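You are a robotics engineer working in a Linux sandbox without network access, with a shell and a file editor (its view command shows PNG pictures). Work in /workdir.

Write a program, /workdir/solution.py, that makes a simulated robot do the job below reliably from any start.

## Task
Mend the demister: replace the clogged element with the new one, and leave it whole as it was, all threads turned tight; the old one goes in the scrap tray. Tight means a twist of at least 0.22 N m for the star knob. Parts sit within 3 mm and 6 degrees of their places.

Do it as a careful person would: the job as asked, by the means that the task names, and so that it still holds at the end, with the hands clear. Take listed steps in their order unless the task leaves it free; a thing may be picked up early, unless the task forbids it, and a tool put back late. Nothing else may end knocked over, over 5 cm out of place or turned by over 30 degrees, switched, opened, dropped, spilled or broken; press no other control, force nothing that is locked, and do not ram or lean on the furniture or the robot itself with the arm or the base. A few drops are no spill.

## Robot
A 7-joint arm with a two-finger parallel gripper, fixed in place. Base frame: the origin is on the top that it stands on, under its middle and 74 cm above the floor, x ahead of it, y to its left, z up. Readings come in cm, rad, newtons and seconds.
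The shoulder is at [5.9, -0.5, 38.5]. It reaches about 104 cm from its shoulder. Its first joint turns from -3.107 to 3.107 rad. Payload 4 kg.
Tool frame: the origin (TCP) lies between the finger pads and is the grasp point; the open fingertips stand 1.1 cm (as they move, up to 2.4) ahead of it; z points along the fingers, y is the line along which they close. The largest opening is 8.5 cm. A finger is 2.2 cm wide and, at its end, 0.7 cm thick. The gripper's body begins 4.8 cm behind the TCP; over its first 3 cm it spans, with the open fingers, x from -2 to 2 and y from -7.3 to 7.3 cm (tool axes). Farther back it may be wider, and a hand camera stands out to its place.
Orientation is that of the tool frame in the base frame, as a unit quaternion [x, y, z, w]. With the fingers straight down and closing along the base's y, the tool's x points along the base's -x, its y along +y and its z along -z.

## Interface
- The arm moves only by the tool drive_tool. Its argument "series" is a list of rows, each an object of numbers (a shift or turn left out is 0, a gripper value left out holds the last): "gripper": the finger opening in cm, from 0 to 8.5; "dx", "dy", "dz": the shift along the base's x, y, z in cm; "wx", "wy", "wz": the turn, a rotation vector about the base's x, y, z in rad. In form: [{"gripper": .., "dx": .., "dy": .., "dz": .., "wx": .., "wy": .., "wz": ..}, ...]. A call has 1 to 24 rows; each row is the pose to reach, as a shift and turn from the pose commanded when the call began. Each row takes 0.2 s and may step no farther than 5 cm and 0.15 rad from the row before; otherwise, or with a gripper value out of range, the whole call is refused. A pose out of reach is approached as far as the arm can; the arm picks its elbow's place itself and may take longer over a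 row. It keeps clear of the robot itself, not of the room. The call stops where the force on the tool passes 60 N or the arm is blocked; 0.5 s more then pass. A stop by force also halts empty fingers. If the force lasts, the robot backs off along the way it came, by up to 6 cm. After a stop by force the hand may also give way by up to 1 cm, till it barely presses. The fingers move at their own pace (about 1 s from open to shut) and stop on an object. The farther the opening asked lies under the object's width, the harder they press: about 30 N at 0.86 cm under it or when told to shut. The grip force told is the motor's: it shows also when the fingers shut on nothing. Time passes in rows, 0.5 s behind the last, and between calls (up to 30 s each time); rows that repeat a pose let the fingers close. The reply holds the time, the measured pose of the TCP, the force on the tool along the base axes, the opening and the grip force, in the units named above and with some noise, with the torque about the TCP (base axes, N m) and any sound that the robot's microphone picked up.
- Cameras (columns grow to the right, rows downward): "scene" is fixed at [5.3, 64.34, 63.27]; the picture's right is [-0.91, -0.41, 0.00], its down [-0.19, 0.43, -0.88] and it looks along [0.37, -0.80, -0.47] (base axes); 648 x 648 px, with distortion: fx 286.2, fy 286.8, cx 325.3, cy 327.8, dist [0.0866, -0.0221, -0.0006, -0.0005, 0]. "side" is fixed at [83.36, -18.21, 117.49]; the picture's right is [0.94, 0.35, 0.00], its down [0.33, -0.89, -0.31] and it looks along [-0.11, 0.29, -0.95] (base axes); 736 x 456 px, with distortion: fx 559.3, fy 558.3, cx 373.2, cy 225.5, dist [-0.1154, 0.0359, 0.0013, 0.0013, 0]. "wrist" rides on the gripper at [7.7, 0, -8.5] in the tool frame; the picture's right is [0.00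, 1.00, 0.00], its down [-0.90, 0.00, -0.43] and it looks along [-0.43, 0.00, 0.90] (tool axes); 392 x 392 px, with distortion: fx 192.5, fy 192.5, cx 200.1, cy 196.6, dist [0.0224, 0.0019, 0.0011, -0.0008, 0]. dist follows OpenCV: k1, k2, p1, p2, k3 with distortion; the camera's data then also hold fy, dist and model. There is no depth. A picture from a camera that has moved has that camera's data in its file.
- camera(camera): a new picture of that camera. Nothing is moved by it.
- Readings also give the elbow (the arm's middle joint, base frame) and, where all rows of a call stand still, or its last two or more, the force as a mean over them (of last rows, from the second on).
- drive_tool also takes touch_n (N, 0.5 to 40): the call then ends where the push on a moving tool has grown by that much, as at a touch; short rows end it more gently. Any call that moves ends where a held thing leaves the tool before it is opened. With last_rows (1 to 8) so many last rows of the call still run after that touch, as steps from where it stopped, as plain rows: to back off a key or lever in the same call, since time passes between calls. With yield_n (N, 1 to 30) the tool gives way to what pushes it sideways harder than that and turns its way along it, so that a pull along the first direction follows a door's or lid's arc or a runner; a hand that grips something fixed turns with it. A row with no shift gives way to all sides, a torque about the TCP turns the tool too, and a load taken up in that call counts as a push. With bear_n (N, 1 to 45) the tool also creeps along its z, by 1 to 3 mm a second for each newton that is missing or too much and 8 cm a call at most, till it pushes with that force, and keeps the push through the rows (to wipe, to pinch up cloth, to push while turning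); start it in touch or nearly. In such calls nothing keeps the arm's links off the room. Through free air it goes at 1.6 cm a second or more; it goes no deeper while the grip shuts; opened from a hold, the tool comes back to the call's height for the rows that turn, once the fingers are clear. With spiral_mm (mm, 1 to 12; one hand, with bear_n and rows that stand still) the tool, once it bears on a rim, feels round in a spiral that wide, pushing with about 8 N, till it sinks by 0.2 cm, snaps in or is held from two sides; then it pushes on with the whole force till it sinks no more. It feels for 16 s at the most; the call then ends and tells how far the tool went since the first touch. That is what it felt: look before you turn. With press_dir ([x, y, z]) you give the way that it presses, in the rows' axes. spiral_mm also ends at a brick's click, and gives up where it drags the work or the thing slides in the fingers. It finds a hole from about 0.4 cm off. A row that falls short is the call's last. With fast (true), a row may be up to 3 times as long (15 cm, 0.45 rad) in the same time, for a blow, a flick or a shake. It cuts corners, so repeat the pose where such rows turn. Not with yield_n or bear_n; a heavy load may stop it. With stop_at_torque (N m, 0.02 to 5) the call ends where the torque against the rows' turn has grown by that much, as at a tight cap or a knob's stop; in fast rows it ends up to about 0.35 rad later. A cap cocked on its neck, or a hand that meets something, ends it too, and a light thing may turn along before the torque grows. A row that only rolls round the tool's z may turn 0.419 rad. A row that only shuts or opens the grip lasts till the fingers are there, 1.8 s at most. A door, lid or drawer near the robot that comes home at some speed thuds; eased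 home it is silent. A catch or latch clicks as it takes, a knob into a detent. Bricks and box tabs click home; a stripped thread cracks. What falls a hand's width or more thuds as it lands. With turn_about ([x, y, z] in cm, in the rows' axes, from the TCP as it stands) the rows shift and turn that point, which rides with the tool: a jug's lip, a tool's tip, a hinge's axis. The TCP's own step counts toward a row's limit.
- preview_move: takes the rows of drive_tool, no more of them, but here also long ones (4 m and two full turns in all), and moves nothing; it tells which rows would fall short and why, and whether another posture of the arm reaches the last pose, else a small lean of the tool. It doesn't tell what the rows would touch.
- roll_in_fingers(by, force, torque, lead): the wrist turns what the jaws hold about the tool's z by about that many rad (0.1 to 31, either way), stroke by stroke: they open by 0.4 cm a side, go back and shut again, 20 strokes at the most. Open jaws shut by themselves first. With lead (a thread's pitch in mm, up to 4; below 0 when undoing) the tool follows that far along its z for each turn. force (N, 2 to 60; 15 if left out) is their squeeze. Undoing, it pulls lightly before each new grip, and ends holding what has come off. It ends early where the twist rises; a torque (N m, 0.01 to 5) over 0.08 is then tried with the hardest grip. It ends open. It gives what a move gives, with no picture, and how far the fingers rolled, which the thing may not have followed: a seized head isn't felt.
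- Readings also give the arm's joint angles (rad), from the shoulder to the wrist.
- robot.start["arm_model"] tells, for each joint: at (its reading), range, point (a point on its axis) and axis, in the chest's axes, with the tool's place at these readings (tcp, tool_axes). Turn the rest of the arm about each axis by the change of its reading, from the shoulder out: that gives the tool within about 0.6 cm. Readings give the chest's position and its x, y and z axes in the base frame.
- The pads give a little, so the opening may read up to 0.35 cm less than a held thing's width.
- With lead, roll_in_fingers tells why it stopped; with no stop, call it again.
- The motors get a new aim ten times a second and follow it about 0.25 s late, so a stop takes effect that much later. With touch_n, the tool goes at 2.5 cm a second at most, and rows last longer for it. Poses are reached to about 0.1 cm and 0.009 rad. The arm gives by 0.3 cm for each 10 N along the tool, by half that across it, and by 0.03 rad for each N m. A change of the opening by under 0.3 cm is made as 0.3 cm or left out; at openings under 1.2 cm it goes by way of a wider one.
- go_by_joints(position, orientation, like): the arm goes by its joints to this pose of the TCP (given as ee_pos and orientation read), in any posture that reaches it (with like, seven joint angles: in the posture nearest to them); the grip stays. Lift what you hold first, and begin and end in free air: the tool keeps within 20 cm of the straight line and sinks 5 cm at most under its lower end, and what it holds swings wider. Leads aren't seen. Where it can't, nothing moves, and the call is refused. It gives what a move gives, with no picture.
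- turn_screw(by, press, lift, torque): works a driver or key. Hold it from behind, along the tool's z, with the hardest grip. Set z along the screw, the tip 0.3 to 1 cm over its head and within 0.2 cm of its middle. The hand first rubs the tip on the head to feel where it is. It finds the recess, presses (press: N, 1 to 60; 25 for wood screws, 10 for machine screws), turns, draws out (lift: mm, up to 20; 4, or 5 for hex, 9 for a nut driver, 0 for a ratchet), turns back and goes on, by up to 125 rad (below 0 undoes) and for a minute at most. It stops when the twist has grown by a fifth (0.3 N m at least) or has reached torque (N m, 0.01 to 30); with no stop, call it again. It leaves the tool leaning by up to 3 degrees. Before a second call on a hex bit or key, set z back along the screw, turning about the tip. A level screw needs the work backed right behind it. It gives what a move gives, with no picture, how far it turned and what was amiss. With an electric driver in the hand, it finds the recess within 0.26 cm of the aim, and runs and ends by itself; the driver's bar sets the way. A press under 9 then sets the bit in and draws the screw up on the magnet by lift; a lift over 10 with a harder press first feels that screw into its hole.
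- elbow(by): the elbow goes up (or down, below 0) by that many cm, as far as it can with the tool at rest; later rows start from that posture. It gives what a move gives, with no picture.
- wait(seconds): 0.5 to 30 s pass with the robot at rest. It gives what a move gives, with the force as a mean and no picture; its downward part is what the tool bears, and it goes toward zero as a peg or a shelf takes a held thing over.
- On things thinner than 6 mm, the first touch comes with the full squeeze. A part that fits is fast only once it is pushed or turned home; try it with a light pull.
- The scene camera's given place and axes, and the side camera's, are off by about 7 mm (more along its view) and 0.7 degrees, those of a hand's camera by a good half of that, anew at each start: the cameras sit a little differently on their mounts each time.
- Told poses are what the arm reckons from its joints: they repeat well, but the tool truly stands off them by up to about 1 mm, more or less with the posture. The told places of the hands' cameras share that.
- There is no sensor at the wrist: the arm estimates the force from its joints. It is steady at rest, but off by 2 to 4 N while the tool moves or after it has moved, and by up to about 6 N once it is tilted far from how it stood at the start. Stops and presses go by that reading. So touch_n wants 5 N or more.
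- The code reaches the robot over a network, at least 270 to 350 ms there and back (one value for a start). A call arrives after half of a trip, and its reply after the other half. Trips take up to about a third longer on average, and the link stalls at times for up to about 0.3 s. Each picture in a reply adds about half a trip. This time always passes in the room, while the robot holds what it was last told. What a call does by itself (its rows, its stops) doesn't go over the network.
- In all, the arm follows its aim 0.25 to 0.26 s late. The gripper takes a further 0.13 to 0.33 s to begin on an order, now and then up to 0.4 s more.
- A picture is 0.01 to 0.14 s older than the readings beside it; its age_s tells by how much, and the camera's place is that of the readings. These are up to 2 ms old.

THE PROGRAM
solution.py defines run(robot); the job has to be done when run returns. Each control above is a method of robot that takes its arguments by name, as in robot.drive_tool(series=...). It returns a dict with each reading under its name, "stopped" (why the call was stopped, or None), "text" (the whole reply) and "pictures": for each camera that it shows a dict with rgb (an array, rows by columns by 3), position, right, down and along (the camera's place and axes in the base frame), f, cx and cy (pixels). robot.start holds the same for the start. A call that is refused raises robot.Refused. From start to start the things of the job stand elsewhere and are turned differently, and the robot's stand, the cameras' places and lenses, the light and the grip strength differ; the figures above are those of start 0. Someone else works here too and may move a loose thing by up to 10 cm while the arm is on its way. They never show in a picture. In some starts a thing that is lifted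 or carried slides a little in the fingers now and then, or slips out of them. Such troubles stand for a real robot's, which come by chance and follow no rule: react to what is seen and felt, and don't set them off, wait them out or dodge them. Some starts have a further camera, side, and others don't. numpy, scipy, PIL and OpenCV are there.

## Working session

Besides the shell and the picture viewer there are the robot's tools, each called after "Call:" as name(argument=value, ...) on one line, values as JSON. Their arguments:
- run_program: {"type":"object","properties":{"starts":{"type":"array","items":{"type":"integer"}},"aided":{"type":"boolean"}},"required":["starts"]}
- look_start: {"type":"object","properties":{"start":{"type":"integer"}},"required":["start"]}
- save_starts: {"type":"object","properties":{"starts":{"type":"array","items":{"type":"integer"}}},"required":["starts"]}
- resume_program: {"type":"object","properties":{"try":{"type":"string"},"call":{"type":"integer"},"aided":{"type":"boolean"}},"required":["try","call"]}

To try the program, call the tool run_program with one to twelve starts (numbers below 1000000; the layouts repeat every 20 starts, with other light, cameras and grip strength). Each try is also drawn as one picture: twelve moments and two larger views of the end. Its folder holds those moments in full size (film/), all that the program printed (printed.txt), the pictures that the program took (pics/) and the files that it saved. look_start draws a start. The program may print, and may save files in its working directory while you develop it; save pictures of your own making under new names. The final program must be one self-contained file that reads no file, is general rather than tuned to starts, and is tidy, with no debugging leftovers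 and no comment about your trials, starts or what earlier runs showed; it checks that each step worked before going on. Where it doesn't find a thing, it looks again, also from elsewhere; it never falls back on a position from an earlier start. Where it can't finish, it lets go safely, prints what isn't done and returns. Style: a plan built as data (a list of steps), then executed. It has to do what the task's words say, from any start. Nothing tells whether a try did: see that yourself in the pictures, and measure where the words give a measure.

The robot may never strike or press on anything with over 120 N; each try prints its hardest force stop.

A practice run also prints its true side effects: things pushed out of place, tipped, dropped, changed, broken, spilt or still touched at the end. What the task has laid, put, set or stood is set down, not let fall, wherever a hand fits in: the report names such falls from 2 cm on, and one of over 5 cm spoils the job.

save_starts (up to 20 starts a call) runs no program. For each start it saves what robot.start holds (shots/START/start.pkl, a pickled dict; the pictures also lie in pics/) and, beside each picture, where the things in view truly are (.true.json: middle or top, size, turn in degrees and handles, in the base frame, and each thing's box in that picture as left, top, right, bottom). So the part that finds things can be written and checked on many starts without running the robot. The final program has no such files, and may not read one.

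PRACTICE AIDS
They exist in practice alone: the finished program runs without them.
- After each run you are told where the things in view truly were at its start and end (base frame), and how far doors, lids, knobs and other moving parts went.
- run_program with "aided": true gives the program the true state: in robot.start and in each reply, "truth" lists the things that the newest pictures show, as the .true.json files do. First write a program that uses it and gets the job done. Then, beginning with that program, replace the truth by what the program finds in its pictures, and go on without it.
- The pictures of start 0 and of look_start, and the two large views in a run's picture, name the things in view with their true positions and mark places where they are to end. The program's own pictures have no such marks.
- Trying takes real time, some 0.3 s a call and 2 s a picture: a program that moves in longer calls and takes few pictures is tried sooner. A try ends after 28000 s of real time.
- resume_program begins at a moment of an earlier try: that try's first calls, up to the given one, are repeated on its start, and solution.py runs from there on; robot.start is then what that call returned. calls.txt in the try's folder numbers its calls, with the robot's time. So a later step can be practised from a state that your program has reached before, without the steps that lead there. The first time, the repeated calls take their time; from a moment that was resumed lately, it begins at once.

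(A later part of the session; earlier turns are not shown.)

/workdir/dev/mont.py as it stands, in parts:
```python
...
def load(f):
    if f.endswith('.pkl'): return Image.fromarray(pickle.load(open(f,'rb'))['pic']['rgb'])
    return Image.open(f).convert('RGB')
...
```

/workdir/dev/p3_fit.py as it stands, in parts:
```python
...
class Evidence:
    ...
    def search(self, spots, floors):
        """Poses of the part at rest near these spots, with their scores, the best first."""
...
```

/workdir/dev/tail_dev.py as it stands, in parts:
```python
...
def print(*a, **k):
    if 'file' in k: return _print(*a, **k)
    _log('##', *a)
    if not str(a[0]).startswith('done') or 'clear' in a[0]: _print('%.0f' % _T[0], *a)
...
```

```bash
cd /workdir/dev; cat p2_view.py p3_fit.py
```

```text
# ---------------------------------------------------------------- pictures

def ramp(value, zero, one):
    return np.clip((value - zero) / (one - zero), 0, 1).astype(np.float32)


def lookup(image, pixels):
    """Bilinear samples of an image at pixels [..., 2]; zero outside it."""
    grid = np.asarray(pixels, np.float32).reshape(-1, pixels.shape[-2], 2)
    values = cv2.remap(image, grid, None, cv2.INTER_LINEAR, borderValue=0)
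    return values.reshape(pixels.shape[:-1] + image.shape[2:])


class View:
    """A picture with its camera. mount is the camera's shift and turn from its told place."""

    def __init__(self, picture, mount=np.zeros(6), tint=None, hand=None):
        self.picture, self.tint, self.hand = picture, tint, hand
        self.rgb = np.asarray(picture["rgb"], np.float32)
        self.focal = np.array([picture["f"], picture.get("fy", picture["f"])], float)
        self.middle = np.array([picture["cx"], picture["cy"]], float)
        self.dist = np.asarray(picture.get("dist", np.zeros(5)), float)
        self.set_mount(mount)

    def set_mount(self, mount):
        told = np.array([self.picture[key] for key in ("right", "down", "along")], float).T
        self.eye = np.asarray(self.picture["position"], float) + told @ mount[:3]
        self.axes = told @ Rotation.from_rotvec(mount[3:]).as_matrix()

    def project(self, points):
        local = (points - self.eye) @ self.axes
        depth = np.maximum(local[..., 2], 1e-3)
        x, y = (np.clip(local[..., i] / depth, -1.5, 1.5) for i in (0, 1))
        k1, k2, p1, p2, k3 = self.dist
        r2 = np.minimum(x * x + y * y, 2.6)
        gain = 1 + r2 * (k1 + r2 * (k2 + r2 * k3))
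        bent = np.stack([x * gain + 2 * p1 * x * y + p2 * (r2 + 2 * x * x),
                         y * gain + 2 * p2 * x * y + p1 * (r2 + 2 * y * y)], -1)
        return np.where(local[..., 2:] > 0, bent * self.focal + self.middle, -1000.0)

    def on_level(self, pixels, z):
        """Where the rays through these pixels meet the height z."""
        flat = (np.asarray(pixels, float).reshape(-1, 1, 2) - self.middle) / self.focal
        flat = cv2.undistortPoints(flat, np.eye(3), self.dist).reshape(-1, 2)
        rays = np.c_[flat, np.ones(len(flat))] @ self.axes.T
        return self.eye + rays * ((z - self.eye[2]) / np.minimum(rays[:, 2:], -1e-3))

    def cover(self, solids):
        """Mask of the pixels that these convex sets of points cover."""
        mask = np.zeros(self.rgb.shape[:2], np.uint8)
        for points in solids:
            points = points[(points - self.eye) @ self.axes[:, 2] > 0.5]
            if len(points) > 2:
                outline = cv2.convexHull(np.round(self.project(points) * 8).astype(np.int32))
                cv2.fillConvexPoly(mask, outline, 1, shift=3)
        return mask > 0

    @cached_property
    def unblocked(self):
        """Mask of the pixels that the robot's own fingers leave free."""
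        if self.hand is None:
            return np.ones(self.rgb.shape[:2], bool)
        position, axes, gap = self.hand
        return ~self.cover([box_points(box, 1.0) @ axes.T + position for box in hand_boxes(gap)[:9]])

    def from_above(self, image, z):
        """An image's values at the cells of the map, taken at the height z; zero where they don't show."""
        points = np.dstack([CELLS, np.full(CELLS.shape[:2], z)])
        return lookup((image * self.unblocked).astype(np.float32), self.project(points))

    @cached_property
    def tones(self):
        """Per pixel: the logs of green over red, of green over blue, and of the brightness."""
        smooth = cv2.GaussianBlur(self.rgb, (0, 0), 0.9) + 4
        red, green, blue = np.moveaxis(np.log(smooth), 2, 0)
        return np.stack([green - red, green - blue, np.log(smooth.mean(2))], -1)

    @cached_property
    def colours(self):
        """How well each pixel fits each colour, 0 to 1, judged against the tint of the bench."""
        tint = (0.05, 0.05) if self.tint is None else self.tint
        redness, warmth = tint[0] - self.tones[..., 0], self.tones[..., 1] - tint[1]
        steady = cv2.GaussianBlur(redness, (0, 0), 1.0)
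        greenish = (steady < 0.02) & (abs(warmth) < 0.1) & self.unblocked
        bench_light = np.median(self.tones[..., 2][greenish]) if greenish.any() else np.log(130)
        light = self.tones[..., 2] - bench_light
        grey = ramp(redness, 0.2, 0.13) * ramp(abs(warmth), 0.25, 0.15)
        not_green = ramp(steady, 0.015, 0.04)
        return {
            "yellow": ramp(warmth, 0.25, 0.5) * ramp(redness - 0.2 * warmth, 0.2, 0.1),
            "red": ramp(redness, 0.25, 0.4) * ramp(warmth, 0.3, 0.15),
            "brown": ramp(redness - 0.2 * warmth, 0.09, 0.13) * ramp(warmth - 0.25 * redness, -0.03, 0.02),
            "dark": grey * np.maximum(not_green * ramp(light, -0.05, -0.25), ramp(light, -0.9, -1.3)),
            "pale": grey * not_green * ramp(light, -1.2, -0.6),
            "bench": ramp(steady, 0.035, 0.02) * ramp(abs(warmth), 0.16, 0.1) * ramp(light, -1.3, -0.9),
        }

    @cached_property
    def slopes(self):
        """The structure tensor (xx, xy, yy) of the colours, relative to the usual brightness."""
        smooth = cv2.GaussianBlur(self.rgb, (0, 0), 0.8) / np.median(self.rgb[self.unblocked])
        dx, dy = (cv2.Scharr(smooth, cv2.CV_32F, *order) / 32 for order in ((1, 0), (0, 1)))
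        return np.stack([(dx * dx).mean(2), (dx * dy).mean(2), (dy * dy).mean(2)], -1)


def blobs(mask, least):
    """The connected patches of a mask that have at least so many pixels, as (column, row) lists."""
    labels, _ = ndimage.label(mask)
    for index, box in enumerate(ndimage.find_objects(labels), 1):
        rows, columns = np.nonzero(labels[box] == index)
        if len(rows) >= least:
            yield np.c_[columns + box[1].start, rows + box[0].start]


# ---------------------------------------------------------------- the demister's axis

def hood_sightings(view):
    """Where the yellow patches of a picture would stand if they were the hood, and how well they fit it."""
    found = []
    yellow = ndimage.binary_closing(view.colours["yellow"] > 0.5, iterations=2)
    for pixels in blobs(ndimage.binary_fill_holes(yellow) & view.unblocked, 25):
        xy = view.on_level(pixels.mean(0), HOOD.seat + 4.5)[0, :2]
        if 22 < np.hypot(*xy) < 100:
            shape = view.cover(hulls(HOOD, resting(HOOD, xy, HOOD.seat)))
            shared = shape[pixels[:, 1], pixels[:, 0]].sum()
            found.append((xy, shared / (shape.sum() + len(pixels) - shared)))
    return found


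def vent_pixels(view, axis):
    """The middles of the hood's vents that show whole in a picture."""
    yellow = view.colours["yellow"] > 0.5
    red = view.rgb[..., 0]
    near = view.cover([ring(VENT_RING + 1.5, VENT_HEIGHT, 24) + [*axis, 0]])
    if (near & yellow).sum() < 50:
        return np.zeros((0, 2))
    scale = view.focal[0] / np.linalg.norm(view.eye - [*axis, VENT_HEIGHT])
    size = 2 * int(0.45 * scale) + 3
    smooth = cv2.GaussianBlur(red, (0, 0), 0.6)
    paint = cv2.morphologyEx(smooth, cv2.MORPH_CLOSE, np.ones((size, size), np.uint8))
    darkness = 1 - smooth / np.maximum(paint, 1)
    found = []
    for pixels in blobs((darkness > 0.3) & near, 0.08 * scale ** 2):
        patch = np.zeros(red.shape, bool)
        patch[pixels[:, 1], pixels[:, 0]] = True
        grown = ndimage.binary_dilation(patch)
        border = ndimage.binary_dilation(grown) & ~grown
        if len(pixels) < 0.5 * scale ** 2 and yellow[border].mean() > 0.8:
            found.append(ndimage.center_of_mass(ramp(darkness, 0.2, 0.5) * grown)[::-1])
    return np.reshape(found, (-1, 2))


def calibrate(views, axis):
    """The hand camera's mount and the demister's axis from views of the vents; None if they disagree."""
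    seen = [(view, vent_pixels(view, axis)) for view in views]
    seen = [(view, pixels) for view, pixels in seen if len(pixels) >= 2]
    if len(seen) < 3:
        return None

    def offsets(guess):
        for view, _ in seen:
            view.set_mount(guess[:6])
        points = np.concatenate([view.on_level(pixels, VENT_HEIGHT) for view, pixels in seen])
        return points[:, 0] - guess[6] + 1j * (points[:, 1] - guess[7])

    def misfit(guess, spacing):
        vents = offsets(guess)
        round_about = wrap(VENTS * (np.angle(vents) - guess[8])) / VENTS * VENT_RING
        return np.r_[abs(vents) - VENT_RING, spacing * round_about, guess[:3] / 50, guess[3:6] * 1.3]

    guess = np.r_[np.zeros(6), axis, 0.0]
    guess = least_squares(misfit, guess, args=(0,), loss="soft_l1", f_scale=0.05).x
    guess[8] = np.angle(np.exp(1j * VENTS * np.angle(offsets(guess))).sum()) / VENTS
    fit = least_squares(misfit, guess, args=(1,), loss="soft_l1", f_scale=0.02)
    if np.median(abs(misfit(fit.x, 1)[:-6])) > 0.04:
        return None
    return fit.x[:6], fit.x[6:8]




# ---------------------------------------------------------------- where a part lies

def lobed(part, radius, count):
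    """Radii round a cylinder of the part: the wide ones of a lobed part are scalloped."""
    depth = LOBE_DEPTH if part.lobes and radius > part.radius / 1.5 else 0.0
    return radius - depth * abs(np.sin(np.arange(count) * np.pi * part.lobes / count))


@lru_cache(None)
def rims(part):
    """The part's circular edges as short segments (starts, ends), about its middle."""
    circles = [(r, z) for r, bottom, top in part.body for z in (bottom, top)] + list(part.bores)
    counts = [16 if r < 1.2 else 48 if part.lobes else 32 for r, _ in circles]
    starts = [ring(lobed(part, r, n), z - part.height / 2, n) for (r, z), n in zip(circles, counts)]
    return np.concatenate(starts), np.concatenate([np.roll(points, 1, 0) for points in starts])


def flanks(part, eyes):
    """The part's straight outlines as seen from these eyes, as segments (starts, ends)."""
    toward, distance = np.arctan2(eyes[:, 1:2], eyes[:, :1]), np.hypot(eyes[:, :1], eyes[:, 1:2])
    starts, ends = [], []
    for r, bottom, top in part.body:
        if top - bottom > 0.8 and (r < part.radius or not part.lobes):
            sides = r * bearing(toward + np.arccos(r / np.maximum(distance, r)) * [-1, 1])
            levels = np.linspace(bottom, top, int(top - bottom) + 2) - part.height / 2
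            points = [np.concatenate([sides, np.full((len(eyes), 2, 1), z)], 2) for z in levels]
            starts, ends = starts + points[:-1], ends + points[1:]
    return np.concatenate(starts, 1), np.concatenate(ends, 1)


@lru_cache(None)
def skin(part, margin):
    """Points that lie this far outside the part's sides and ends; inside if below 0."""
    points = []
    for r, bottom, top in part.body:
        grow = max(margin, (bottom - top) / 2)
        levels = np.linspace(bottom - grow, top + grow, int((top - bottom) / 2) + 2) - part.height / 2
        radius = lobed(part, r, 16).mean() + margin
        points += [ring(radius, z, 16) for z in levels] + [ring(radius * 0.6, levels[0], 5)]
    return np.concatenate(points)


def pierced(part, points, eyes, nearest):
    """Whether the lines from points to eyes run through the part, from that share of the way on."""
    rays = eyes[:, None] - points
    x, y, dx, dy = points[..., 0], points[..., 1], rays[..., 0], rays[..., 1]
    closest = -(x * dx + y * dy) / (dx * dx + dy * dy + 1e-9)
    hit = np.zeros(closest.shape, bool)
    for r, bottom, top in part.body:
        low, high = ((z - part.height / 2 - points[..., 2]) / (rays[..., 2] + 1e-9)
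                     for z in (bottom + 0.02, top - 0.02))
        first, last = np.maximum(np.minimum(low, high), nearest), np.maximum(low, high)
        share = np.minimum(np.maximum(closest, first), last)
        hit |= (first < last) & (np.hypot(x + share * dx, y + share * dy) < lobed(part, r, 16).mean() - 0.03)
    return hit


def likeness(part, poses, view, free):
    """For each pose: how well the picture's edges and its colours bear it out, and the share in view."""
    axes = axes_of(poses)
    eyes = np.einsum("ni,nij->nj", view.eye - poses[:, :3], axes)

    def pixels(points):
        return view.project(points @ axes.transpose(0, 2, 1) + poses[:, None, :3])

    def mean(values, weights):
        return (values * weights).sum(1) / (weights.sum(1) + 1e-3)

    starts, ends = (np.concatenate([np.broadcast_to(rim, (len(poses),) + rim.shape), flank], 1)
                    for rim, flank in zip(rims(part), flanks(part, eyes)))
    first, second = pixels(starts), pixels(ends)
    dx, dy = np.moveaxis(second - first, 2, 0)
    length = np.hypot(dx, dy) + 1e-6
    xx, xy, yy = np.moveaxis(lookup(view.slopes, first), 2, 0)
    across = np.maximum(xx * dy * dy - 2 * xy * dx * dy + yy * dx * dx, 0) / length ** 2
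    sharpness = across ** 0.25 - np.maximum(xx + yy - across, 0) ** 0.25 / 2
    visible = length * ~pierced(part, starts, eyes, 0.0)
    usual = (8 * part.radius + 2 * part.height) * view.focal[0] / np.maximum((poses[:, :3] - view.eye) @ view.axes[:, 2], 1)
    edges = mean(sharpness - 0.08, visible * lookup(free, first)) * np.minimum(visible.sum(1) / usual, 2.0) ** 0.7

    colour = view.colours[part.colour]
    inner, outer = pixels(skin(part, -0.25)), pixels(skin(part, 0.5))
    shown = lookup(free, inner)
    beside = lookup(free, outer) * ~pierced(part, skin(part, 0.5), eyes, -9.0)
    return edges, mean(lookup(colour, inner), shown) - mean(lookup(colour, outer), beside), shown.mean(1)


class Evidence:
    """Views of one part, each with the mask of the pixels in which that part could show.

    Given the demister's axis, poses that reach into its body count as unlikely.
    """

    def __init__(self, part, views, hidden=(), axis=None):
        self.part, self.views, self.axis = part, views, axis
        self.masks = [(view.unblocked & ~view.cover(hidden)).astype(np.float32) for view in views]

    def score(self, poses):
        """About 1 where the pictures show the part in that pose, under a half where they don't."""
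        edges, colours, shown = np.moveaxis(
            [likeness(self.part, poses, view, mask) for view, mask in zip(self.views, self.masks)], 1, 0)
        sunk = np.maximum(-foot_of(self.part, poses) - 0.1, 0)
        if self.axis is not None:
            points = placed(skin(self.part, 0.0), poses)
            sunk += np.minimum(BODY_RADIUS - apart(points, self.axis), BODY_TOP - points[..., 2]).max(1).clip(0) / 2
        return ((2.5 * edges + 0.5 * colours) * shown).sum(0) / np.maximum(shown.sum(0), 0.6 * len(shown)) - sunk

    def refine(self, pose, shift, turn=(0, 0, 0), rounds=14):
        """The best pose nearby and its score. shift and turn give the spread along and about x, y, z."""
        random = np.random.default_rng(0)
        spread = np.r_[shift, turn, 0.25 if self.part.lobes else 0.0]
        middle, scatter = np.zeros(7), np.eye(7)

        def nudged(steps):
            steps = steps * spread
            turns = Rotation.from_rotvec(steps[:, 3:6]) * Rotation.from_rotvec(np.array(pose[3:])) \
                * Rotation.from_rotvec(steps[:, 6:] * [0, 0, 1])
            return np.c_[pose[:3] + steps[:, :3], turns.as_rotvec()]

        for _ in range(rounds):
            steps = random.multivariate_normal(middle, scatter, 70)
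            merit = self.score(nudged(steps)) - 0.002 * (steps[:, :6] ** 2 * (spread[:6] > 0)).sum(1)
            best = steps[np.argsort(-merit)[:10]]
            scatter = 0.25 * scatter + 0.75 * (best - middle).T @ (best - middle) / len(best)
            middle = best.mean(0)
        found = nudged(middle[None])
        return found[0], self.score(found)[0]

    def best_of(self, poses):
        poses = np.array(poses)
        scores = self.score(poses)
        return poses[scores.argmax()], scores.max()

    def along(self, pose, rises):
        """The best pose straight over or under this one, and its score."""
        spins = np.arange(0, 2 * np.pi / self.part.lobes, 0.16) if self.part.lobes else [0.0]
        turns = [(Rotation.from_rotvec(np.array(pose[3:])) * Rotation.from_rotvec([0, 0, spin])).as_rotvec()
                 for spin in spins]
        return self.best_of([np.r_[pose[:3] + [0, 0, rise], turn] for rise in rises for turn in turns])

    def spots(self, allowed, count):
        """The likeliest places, by colour alone, among the cells of the map that are allowed."""
        part, z = self.part, min(self.part.height / 2, self.part.radius)
        shown = sum(view.from_above(mask, z) for view, mask in zip(self.views, self.masks))
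        colour = sum(view.from_above(view.colours[part.colour] * mask, z)
                     for view, mask in zip(self.views, self.masks)) / np.maximum(shown, 0.6 * len(self.views))
        merit = allowed * (ndimage.gaussian_filter(colour, part.radius / 2)
                           - 0.8 * ndimage.gaussian_filter(colour, part.radius * 1.8))
        peaks = (merit == ndimage.maximum_filter(merit, 5)) & (merit > 0.06)
        return CELLS[peaks][np.argsort(-merit[peaks])[:count]]

    def search(self, spots, floors):
        """Poses of the part at rest near these spots, with their scores, the best first."""
        part, tries = self.part, []
        steps = np.r_[[[0, 0]], ring(0.9, 0, 6)[:, :2]]
        for xy, tilt in product(spots, np.radians(part.rests)):
            lying = abs(np.sin(tilt)) > 0.1
            for half in (0, np.pi) if lying else (0,):
                tries.append(self.best_of([resting(part, xy + step, on_map(floors, xy), tilt, half + heading)
                                           for heading in np.arange(8 if lying else 1) * np.pi / 8 for step in steps]))
        for keep, spread, rounds in ((14, (0.8, 0.8, 0), 7), (4, (0.2, 0.2, 0.15), 10)):
            tries = [self.refine(pose, spread, (0, 0, 0.2), rounds) for pose, _ in best_first(tries)[:keep]]
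        return best_first(tries)


def fit_on_stud(part, views, axis):
    """The likeliest pose of a part on the stud, and its score."""
    evidence = Evidence(part, views)
    pose, _ = evidence.along(resting(part, axis, part.seat), np.arange(0, STUD_TOP - part.seat + 0.3, 0.1))
    pose, score = evidence.refine(pose, (0.1, 0.1, 0.1), (0.02, 0.02, 0))
    if part.colour == "pale":       # it stands out less from the demister than from the bench
        score += 0.25
    if part is DISC:                # the bare top of an element looks much like it, but for the dark bore
        bore = placed(ring(0.7, -part.height / 2, 16), pose)
        score -= 1 - np.mean([lookup(view.colours["pale"], view.project(bore)) for view in views])
    return pose, score


def best_first(fits):
    return sorted(fits, key=lambda fit: -fit[1])
```

```bash
cd /workdir/dev; cat tail_dev.py tail_fault.py tr.sh vv.py; ls /workdir /workdir/runs | head -120; python3 - <<'E'
import pickle
s=pickle.load(open('/workdir/shots/0/start.pkl','rb'))
print(s.keys())
print(s['arm_model'])
E
```

```text
# ===== development tracing (not part of the final program) =====
import time as _time
np.set_printoptions(precision=2, suppress=True, linewidth=200)
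_LOG = open('trace.txt', 'w')
_T = [0.0, 0]
def _log(*a): print('%6.1f' % _T[0], *a, file=_LOG, flush=True)
def _fmt(x):
    if isinstance(x, Part): return x.name
    if isinstance(x, Grip): return 'Grip(%s tw%.2f w%.1f fl%.2f %s)' % (x.hand, x.hand[3]-azimuth(x.hand), x.width, x.final_lean, x.upright)
    if isinstance(x, (float, np.floating)): return '%.2f' % x
    if isinstance(x, (World, Job, View, Evidence)): return ''
    if isinstance(x, np.ndarray) and x.shape == (6,): return '%s t%.0f' % (x[:3], np.degrees(tilt_of(x)))
    if isinstance(x, (list, tuple)): return '(' + ' '.join(_fmt(y) for y in x[:3]) + ')'
    if isinstance(x, np.ndarray) and x.size > 8: return '[..]'
    return str(x)
def _trace(f):
    def g(*a, **k):
        t = _time.process_time()
        try: r = f(*a, **k)
        except Mishap as m: _log('!!', f.__name__, *map(_fmt, a), '->', m); raise
        _log('  ', f.__name__, *map(_fmt, a), '->', _fmt(r), '[%.1fs]' % (_time.process_time() - t)); return r
    return g
for _n in 'fits locate confirm locate_tray take see_load best_hand set_down thread_on check_seat'.split(): setattr(Job, _n, _trace(getattr(Job, _n)))
plan_grip = _trace(plan_grip); fit_on_stud = _trace(fit_on_stud); calibrate = _trace(calibrate); fit_rectangle = _trace(fit_rectangle)
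_refine = Evidence.refine
def _r(self, *a, **k):
    r = _refine(self, *a, **k)
    import sys
    if sys._getframe(1).f_code.co_name in ('<genexpr>', 'see_load', 'check_seat', 'find_demister'): _log('     fit', _fmt(r))
    return r
Evidence.refine = _r
_call = Arm.call
def _c(self, control, **k):
    try: return _call(self, control, **k)
    finally:
        o = self.last; _T[0] = o['t']
        _log('        ', control[:5], len(k.get('series', [])), {a: b for a, b in k.items() if a != 'series'} or '', self.hand, 'q', np.array(o['joint angles'])[[2, 4, 5, 6]], 'F', o['wrist_force'], 'Tz', o['wrist_torque'][2], 'gap', self.gap, 'G', o['grasp_force'], o.get('fingers rolled', ''), (o.get('stopped') or '')[:70], [l for l in o.get('text', '').split('\n') if 'heard' in l or 'spiral' in l or 'felt' in l or 'sound' in l or 'first touch' in l] or '')
Arm.call = _c
_read = Arm.read
def _rd(self, reply): self.last = reply; _read(self, reply)
Arm.read = _rd
_look = Job.look
def _lk(self, camera='wrist'):
    import pickle
    v = _look(self, camera); _T[1] += 1; _log('         look', _T[1])
    pickle.dump({'pic': v.picture, 'hand': v.hand, 'mount': self.mount, 'tint': self.tint, 'world': {k: ({p.name: x for p, x in w.items()} if isinstance(w, dict) else w) for k, w in vars(self.world).items()}}, open('v%03d.pkl' % _T[1], 'wb'))
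    return v
Job.look = _lk
_print = print
def print(*a, **k):
    if 'file' in k: return _print(*a, **k)
    _log('##', *a)
    if not str(a[0]).startswith('done') or 'clear' in a[0]: _print('%.0f' % _T[0], *a)
ATTEMPTS = 6
# practice-only fault injection: let go of the load at a random moment of a carry
import os as _os
_R = np.random.default_rng(int.from_bytes(_os.urandom(4), 'little'))
_F = {'job': None, 'left': None, 'n': 0, 'load': None}
_P, _MAX = 0.3, 3
_init = Job.__init__
def _i(self, robot): _init(self, robot); _F['job'] = self
Job.__init__ = _i
_drive = Arm.drive
def _d(self, stops, **options):
    load = _F['job'].load
    if load is not _F['load']:
        _F['load'] = load
        _F['left'] = int(_R.integers(3, 30)) if load and _F['n'] < _MAX and _R.random() < _P else None
    if load is None or _F['left'] is None: return _drive(self, stops, **options)
    if _F['left'] >= len(stops):
        _F['left'] -= len(stops); return _drive(self, stops, **options)
    k = _F['left']; _F['left'] = None; _F['n'] += 1
    use = stops[:k + 4]
    rows = [dict(zip(("dx", "dy", "dz", "wx", "wy", "wz"), np.r_[p - self.aim[0], (t * self.aim[1].inv()).as_rotvec()].tolist())) for p, t in use]
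    for r in rows[k:]: r['gripper'] = min(load.grip.width + 2.0, 8.5)
    self.call('drive_tool', series=rows, **options); self.set_gap(min(load.grip.width + 2.0, 8.5))
    raise Mishap('INJECTED drop of %s at %s' % (load.part.name, np.round(load.pose(self.hand)[:3], 0)))
Arm.drive = _d
ATTEMPTS = 7
#!/bin/bash
# tr.sh run from to [all]
f=$(ls -d /workdir/runs/*$1 | tail -1)/trace.txt
awk -v a=$2 -v b=$3 '$1>=a && $1<=b' $f | { if [ -z "$4" ]; then grep -v -e '  drive' -e ' look ' -e ' fit (' -e ' fit_rect'; else cat; fi; } | sed 's/  */ /g' | cut -c1-230
import sys, glob, pickle, numpy as np, cv2
src=''.join(open(f'/workdir/dev/{f}').read() for f in ['p1_head.py','p2_view.py','p3_fit.py','p4_world.py','p5_arm.py','p6_job.py'])
exec(src)
np.set_printoptions(precision=2, suppress=True, linewidth=200)
PARTS={p.name:p for p in (KNOB,HOOD,DISC,OLD,NEW)}
def rundir(r): return sorted(glob.glob(f'/workdir/runs/*{r}'))[-1]
def ld(r,n):
    d=pickle.load(open(f'{rundir(r)}/v{n:03d}.pkl','rb'))
    v=View(d['pic'],d['mount'],d['tint'],d['hand']) if d['hand'] is not None else View(d['pic'])
    w=World()
    for k,x in d['world'].items():
        setattr(w,k,{PARTS[a]:b for a,b in x.items()} if isinstance(x,dict) else x)
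    return v,w
def draw(v,fits=(),s=2):
    im=cv2.resize(np.asarray(v.picture['rgb'])[...,::-1].copy(),None,fx=s,fy=s,interpolation=cv2.INTER_CUBIC)
    for part,pose in fits:
        for q in v.project(placed(rims(part)[0],pose)): cv2.circle(im,tuple(int(round(x)) for x in (q+0.5)*s-0.5),1,(0,0,255),-1)
    return im
def sheet(ims,nc=3,f='/tmp/m.png'):
    h=max(i.shape[0] for i in ims); w=max(i.shape[1] for i in ims)
    out=np.zeros((h*((len(ims)+nc-1)//nc),w*min(nc,len(ims)),3),np.uint8)
    for k,i in enumerate(ims):
        if i.ndim==2: i=np.dstack([i]*3)
        out[k//nc*h:k//nc*h+i.shape[0],k%nc*w:k%nc*w+i.shape[1]]=i
    cv2.imwrite(f,out)
if __name__=='__main__':
    r=sys.argv[1]; ns=[int(a) for a in sys.argv[2:]]
    ims=[]
    for n in ns:
        im=draw(ld(r,n)[0],s=2 if len(ns)<=2 else 1); cv2.putText(im,str(n),(5,20),0,0.7,(0,0,255),2); ims.append(im)
    sheet(ims,2 if len(ns)<=4 else 4)
/workdir:
__pycache__
dev
pics
runs
shots
solution.py
start0

/workdir/runs:
006_start10
006_start13
006_start23
006_start27
006_start3
006_start7
007_start1
007_start10
007_start11
007_start12
007_start14
007_start15
007_start17
007_start19
007_start2
007_start4
007_start8
007_start9
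009_start0
010_start21
010_start24
011_start29
011_start41
012_start22
012_start25
012_start26
012_start28
012_start30
012_start31
012_start32
012_start33
012_start34
012_start35
012_start36
012_start39
013_start40
013_start42
013_start43
013_start44
013_start45
013_start47
013_start49
013_start51
013_start57
013_start58
013_start59
013_start61
dict_keys(['stopped', 'text', 't', 'ee_pos', 'orientation', 'wrist_force', 'wrist_torque', 'finger_gap', 'grasp_force', 'joint angles', 'elbow', 'chest position', 'chest axes', 'pictures', 'arm_model'])
{'at': [-0.17157, 0.35779, 0.48485, 1.531, -0.17139, 1.29434, -2.46528], 'range': [[-3.05433, 3.05433], [-2.19911, 2.19911], [-3.05433, 3.05433], [0.03491, 2.53073], [-3.05433, 3.05433], [-2.04204, 2.04204], [-3.05433, 3.05433]], 'point': [[6.0, 0.0, -12.83], [5.91, -0.53, 0.0], [13.06, -2.42, 19.71], [20.69, -3.17, 39.31], [36.7, -15.22, 33.53], [44.65, -21.59, 30.64], [44.68, -21.57, 13.9]], 'axis': [[0.0, 0.0, 1.0], [0.1708, 0.9853, 0.0], [-0.3451, 0.0598, -0.9367], [0.5812, 0.7972, -0.1632], [-0.7501, 0.6026, 0.2724], [0.6265, 0.7795, 0.0008], [-0.0009, -0.0003, 1.0]], 'slides': [False, False, False, False, False, False, False], 'tcp': [44.69, -21.56, -0.31], 'tool_axes': [[-1.0, 0.0006, -0.0009], [0.0006, 1.0, 0.0003], [0.0009, 0.0003, -1.0]]}
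```

```bash
cd /workdir/dev; python3 - <<'E'
import glob,re,numpy as np
np.set_printoptions(precision=2,suppress=True,linewidth=200)
for d in sorted(glob.glob('/workdir/runs/01[23]_*')):
    qs=[]
    for l in open(d+'/trace.txt'):
        m=re.search(r' q \[([^\]]*)\]',l)
        if m: qs.append([float(x) for x in m.group(1).split()])
    qs=np.array(qs)
    idx=np.linspace(0,len(qs)-1,14).astype(int)
    print(d[-11:],len(qs),'q3',qs[idx,0],'max|q6|',abs(qs[:,2]).max(),'max|q7|',abs(qs[:,3]).max())
E
./tr.sh 013_start47 0 100 all | head -30
```

```text
012_start22 136 q3 [-0.8  -0.42 -0.81 -0.12  0.05 -0.04  0.03 -0.01  0.08 -0.03 -0.01 -0.03  0.71 -0.34] max|q6| 1.7 max|q7| 2.91
012_start25 191 q3 [-0.18  0.18  0.42  0.13  0.33  0.    0.19 -0.56  0.43  0.48  0.07  0.19  0.12 -0.41] max|q6| 1.62 max|q7| 2.93
012_start26 143 q3 [ 0.52  0.15 -0.21  0.23  0.18  0.06  0.11  0.16 -0.16 -0.33  0.11  0.16  0.67 -0.37] max|q6| 1.66 max|q7| 2.96
012_start28 120 q3 [-0.69 -0.83 -0.98 -0.2  -0.15 -0.26 -0.24 -0.04 -0.18 -0.05 -0.13 -0.14  0.45 -0.45] max|q6| 1.54 max|q7| 2.95
012_start30 120 q3 [-0.76 -0.87 -0.87 -0.14  0.12 -0.11 -0.08  0.06 -0.03 -0.02  0.01 -0.07  0.67 -0.34] max|q6| 1.69 max|q7| 2.89
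012_start31 135 q3 [ 0.51  0.13 -0.47  0.13  0.38  0.22  0.34  0.51  0.28  0.46  0.39  0.43  0.89  0.1 ] max|q6| 1.66 max|q7| 2.9
012_start32 121 q3 [ 0.19  0.01 -0.79 -0.16 -0.22 -0.37 -0.05 -0.01 -0.09 -0.08 -0.17 -0.07  0.78 -0.38] max|q6| 1.68 max|q7| 2.97
012_start33 117 q3 [-0.62 -0.79 -0.23 -0.02 -0.05 -0.08 -0.14  0.02 -0.04 -0.01 -0.02  0.03  0.46 -0.34] max|q6| 1.68 max|q7| 2.91
012_start34 139 q3 [-0.87 -0.5  -0.27 -0.09  0.   -0.05  0.34  0.08  0.03  0.   -0.17 -0.04  0.72 -0.39] max|q6| 1.69 max|q7| 2.89
012_start35 127 q3 [ 0.17 -0.03 -0.88 -0.12 -0.07 -0.15 -0.2  -0.15 -0.12 -0.15 -0.03 -0.09  0.53 -0.39] max|q6| 1.72 max|q7| 2.98
012_start36 137 q3 [ 0.2   0.6  -0.85 -0.22 -0.13 -0.06 -0.16 -0.06 -0.11  0.02 -0.39 -0.13  0.7  -0.4 ] max|q6| 1.72 max|q7| 2.88
012_start39 119 q3 [-0.79 -1.07 -1.22 -0.73 -0.69 -0.75 -0.63 -0.47 -0.83 -0.76 -0.83 -0.51  0.41 -0.15] max|q6| 1.38 max|q7| 3.05
013_start40 265 q3 [-0.59 -0.83 -0.2  -0.32 -0.57 -1.14 -1.02 -0.9  -0.96 -1.68 -0.8  -1.23 -1.18 -2.2 ] max|q6| 2.05 max|q7| 3.06
013_start42 145 q3 [ 0.04  0.41 -0.58  0.07 -0.34 -0.39 -0.39 -0.69 -0.26 -0.3  -0.31 -0.58 -1.5  -1.52] max|q6| 1.73 max|q7| 2.88
013_start43 326 q3 [ 0.13 -0.17 -0.23  0.04  0.09  0.4   0.34  0.59  0.24  0.43  0.27  0.46  0.42  0.61] max|q6| 1.74 max|q7| 2.86
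013_start44 146 q3 [ 0.07  0.43 -0.16 -0.08 -0.28 -0.11 -0.39 -0.57  0.33  0.46 -0.12  0.51  0.66  0.06] max|q6| 2.06 max|q7| 2.9
013_start45 187 q3 [-0.78 -0.31  0.01  0.57  0.7  -0.16 -0.09 -0.09 -0.37 -0.13 -0.27 -0.12 -0.02 -0.38] max|q6| 1.58 max|q7| 2.98
013_start47 26 q3 [1.6  1.6  1.68 1.6  1.65 1.65 1.58 1.58 1.71 1.65 1.57 1.54 1.57 1.7 ] max|q6| 1.83 max|q7| 1.69
013_start49 69 q3 [ 0.22  0.75  0.42  0.43 -1.07 -0.2  -0.05 -0.03 -0.11 -0.28 -1.14 -1.49 -1.52 -1.5 ] max|q6| 1.49 max|q7| 2.91
013_start51 151 q3 [ 0.51  0.11 -0.02  0.12  0.37  0.11  0.54  0.48  0.37  0.15  0.32  0.49  0.91  0.09] max|q6| 1.66 max|q7| 2.89
013_start57 132 q3 [-0.95 -0.51 -0.92 -0.14 -0.04 -0.27 -0.05 -0.14 -0.02 -0.12 -0.13 -0.05  0.04  0.04] max|q6| 1.62 max|q7| 2.91
013_start58 43 q3 [-0.15  0.73  0.17 -0.33  0.19  0.16 -0.79 -0.5  -0.51 -0.17 -0.21 -0.21 -0.21 -0.21] max|q6| 1.69 max|q7| 2.88
013_start59 167 q3 [-0.12 -0.05 -0.73 -0.41 -0.34 -0.44 -0.4  -0.47 -0.49 -0.22 -0.3  -0.37 -0.44 -0.11] max|q6| 1.36 max|q7| 3.04
013_start61 121 q3 [ 0.05 -0.41 -1.06 -0.27 -0.11 -0.23 -0.25 -0.27 -0.37 -0.17 -0.23 -0.18  0.62  0.01] max|q6| 1.39 max|q7| 3.07
 3.2 drive 11 [50.05 26.78 42.54 2.8 0. ] q [1.6 0.92 1.8 1.65] F [-0.1, 0.0, -0.5] Tz 0.01 gap 8.52 G 0.1 
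 3.2 ## find the demister: the arm did not get where it was sent (out of reach)
 4.2 drive 1 [50.04 26.78 42.56 2.8 0. ] q [1.6 0.92 1.8 1.65] F [0.0, 0.0, -0.4] Tz 0.01 gap 8.52 G 0.0 
 5.8 drive 3 [50.2 26.68 42.64 2.79 0. ] q [1.68 0.85 1.75 1.69] F [-0.5, 2.7, 0.1] Tz -0.12 gap 8.52 G 0.1 
 6.9 drive 3 [50.2 26.68 42.64 2.79 0. ] q [1.68 0.85 1.75 1.69] F [-0.6, 2.6, 0.3] Tz -0.12 gap 8.52 G 0.0 
 8.0 drive 3 [50.08 26.79 42.65 2.8 0. ] q [1.6 0.91 1.8 1.64] F [-2.6, -0.9, -0.9] Tz -0.01 gap 8.52 G 0.1 
 8.0 ## find the demister: the arm did not get where it was sent (out of reach)
 9.1 drive 1 [50.09 26.79 42.64 2.79 0. ] q [1.6 0.91 1.8 1.64] F [-2.7, -1.1, -0.8] Tz -0.01 gap 8.52 G 0.0 
 10.7 drive 3 [50.29 26.67 42.64 2.79 0. ] q [1.65 0.88 1.77 1.66] F [-0.6, 0.4, -1.7] Tz -0.2 gap 8.52 G 0.0 
 11.7 drive 3 [50.29 26.67 42.62 2.79 0. ] q [1.65 0.88 1.77 1.66] F [-0.6, 0.4, -1.6] Tz -0.21 gap 8.52 G 0.0 
 12.8 drive 3 [50.3 26.76 42.62 2.79 0. ] q [1.65 0.88 1.77 1.66] F [0.1, 0.2, -1.4] Tz -0.16 gap 8.52 G 0.1 
 12.8 ## find the demister: the arm did not get where it was sent (out of reach)
 13.9 drive 1 [50.29 26.76 42.62 2.79 0. ] q [1.65 0.88 1.77 1.66] F [0.2, 0.2, -1.4] Tz -0.16 gap 8.52 G 0.1 
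 15.5 drive 3 [50.41 26.64 42.7 2.78 0. ] q [1.72 0.83 1.74 1.69] F [-1.9, 0.6, 1.2] Tz -0.16 gap 8.52 G 0.1 
 16.9 drive 3 [50.28 26.65 42.61 2.79 0. ] q [1.58 0.93 1.81 1.63] F [-0.8, 0.0, 0.2] Tz -0.08 gap 8.52 G 0.1 
 18.1 drive 3 [50.29 26.77 42.66 2.79 0. ] q [1.58 0.94 1.81 1.63] F [-2.7, -1.7, 2.4] Tz -0.13 gap 8.52 G 0.0 
 18.1 ## find the demister: the arm did not get where it was sent (out of reach)
 19.1 drive 1 [50.29 26.76 42.65 2.79 0. ] q [1.58 0.94 1.81 1.63] F [-2.7, -1.7, 2.3] Tz -0.13 gap 8.52 G 0.1 
 20.7 drive 3 [50.39 26.6 42.7 2.78 0.01] q [1.71 0.84 1.74 1.68] F [-0.8, 2.4, -0.4] Tz 0.01 gap 8.52 G 0.0 
 21.7 drive 3 [50.39 26.6 42.68 2.78 0.01] q [1.71 0.84 1.74 1.68] F [-0.8, 2.4, -0.5] Tz 0.02 gap 8.52 G 0.0 
 22.8 drive 3 [50.39 26.8 42.56 2.78 0.01] q [1.65 0.88 1.77 1.65] F [-0.3, -0.9, 1.0] Tz -0.01 gap 8.52 G 0.1 
 22.8 ## find the demister: the arm did not get where it was sent (out of reach)
 23.9 drive 1 [50.39 26.81 42.6 2.78 0.01] q [1.65 0.88 1.77 1.65] F [-0.3, -0.9, 0.9] Tz -0.01 gap 8.52 G 0.2 
 25.9 drive 3 [50.39 26.75 42.67 2.77 0.01] q [1.57 0.95 1.81 1.6 ] F [0.2, -0.6, -0.6] Tz -0.05 gap 8.52 G 0.1 
 27.0 drive 3 [50.39 26.75 42.67 2.77 0.01] q [1.57 0.95 1.81 1.6 ] F [0.3, -0.8, -0.5] Tz -0.05 gap 8.52 G 0.0 
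 27.0 ## find the demister: the arm did not get where it was sent (out of reach)
 28.1 drive 1 [50.39 26.74 42.67 2.77 0.01] q [1.57 0.95 1.81 1.6 ] F [0.3, -0.7, -0.6] Tz -0.04 gap 8.52 G 0.0 
 29.6 drive 3 [50.44 26.56 42.67 2.77 0.01] q [1.54 0.96 1.83 1.6 ] F [-0.2, -0.6, 0.9] Tz -0.07 gap 8.52 G 0.1 
 30.7 drive 3 [50.43 26.56 42.67 2.77 0.01] q [1.54 0.96 1.83 1.6 ] F [-0.3, -0.6, 0.9] Tz -0.07 gap 8.52 G 0.0 
 31.8 drive 3 [50.43 26.65 42.66 2.77 0.01] q [1.57 0.94 1.81 1.61] F [-0.8, 0.4, 0.9] Tz -0.07 gap 8.52 G 0.0 
```

```bash
cd /workdir/dev; ./tr.sh 013_start49 0 2000 | grep -n '##' | head -40; ./tr.sh 013_start42 0 2000 | grep -n '##' | head -40
```

```text
3: 16.4 ## done: find the demister
7: 44.8 ## done: measure where its stud stands
10: 54.5 ## done: find the new element
24: 287.5 ## done: unscrew the star knob and set it aside
35: 317.1 ## done: lift off the hood
42: 337.3 ## lift off the baffle disc: INJECTED drop of baffle disc at [24. 23. 8.]
49: 364.1 ## lift off the baffle disc: the arm did not get where it was sent (out of reach)
53: 368.5 ## lift off the baffle disc: the arm did not get where it was sent (out of reach)
57: 373.7 ## lift off the baffle disc: the arm did not get where it was sent (out of reach)
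61: 377.6 ## lift off the baffle disc: the arm did not get where it was sent (out of reach)
65: 381.6 ## lift off the baffle disc: the arm did not get where it was sent (out of reach)
69: 385.6 ## lift off the baffle disc: the arm did not get where it was sent (out of reach)
70: 388.0 ## NOT DONE: lift off the baffle disc; put the clogged element in the scrap tray; fit the new element; refit the baffle disc; refit the hood; screw the star knob on tight; see that the clogged element is still in the tray; 
3: 16.8 ## done: find the demister
7: 48.0 ## done: measure where its stud stands
10: 57.8 ## done: find the new element
20: 281.3 ## unscrew the star knob and set it aside: INJECTED drop of star knob at [52. 16. 13.]
37: 345.2 ## done: unscrew the star knob and set it aside
48: 374.7 ## done: lift off the hood
59: 401.8 ## done: lift off the baffle disc
71: 448.7 ## done: put the clogged element in the scrap tray
93: 524.2 ## done: fit the new element
102: 541.2 ## refit the baffle disc: INJECTED drop of baffle disc at [52. 19. 14.]
110: 561.8 ## refit the baffle disc: the arm did not get where it was sent (out of reach)
115: 565.9 ## refit the baffle disc: the arm did not get where it was sent (out of reach)
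120: 570.2 ## refit the baffle disc: the arm did not get where it was sent (out of reach)
127: 589.5 ## refit the baffle disc: the fingers did not close on the baffle disc
128: 595.1 ## while freeing the hand: the arm did not get where it was sent (out of reach)
135: 612.4 ## refit the baffle disc: the arm did not get where it was sent (out of reach)
140: 616.4 ## refit the baffle disc: the arm did not get where it was sent (out of reach)
141: 619.0 ## NOT DONE: refit the baffle disc; refit the hood; screw the star knob on tight; see that the clogged element is still in the tray; take the hand clear
```

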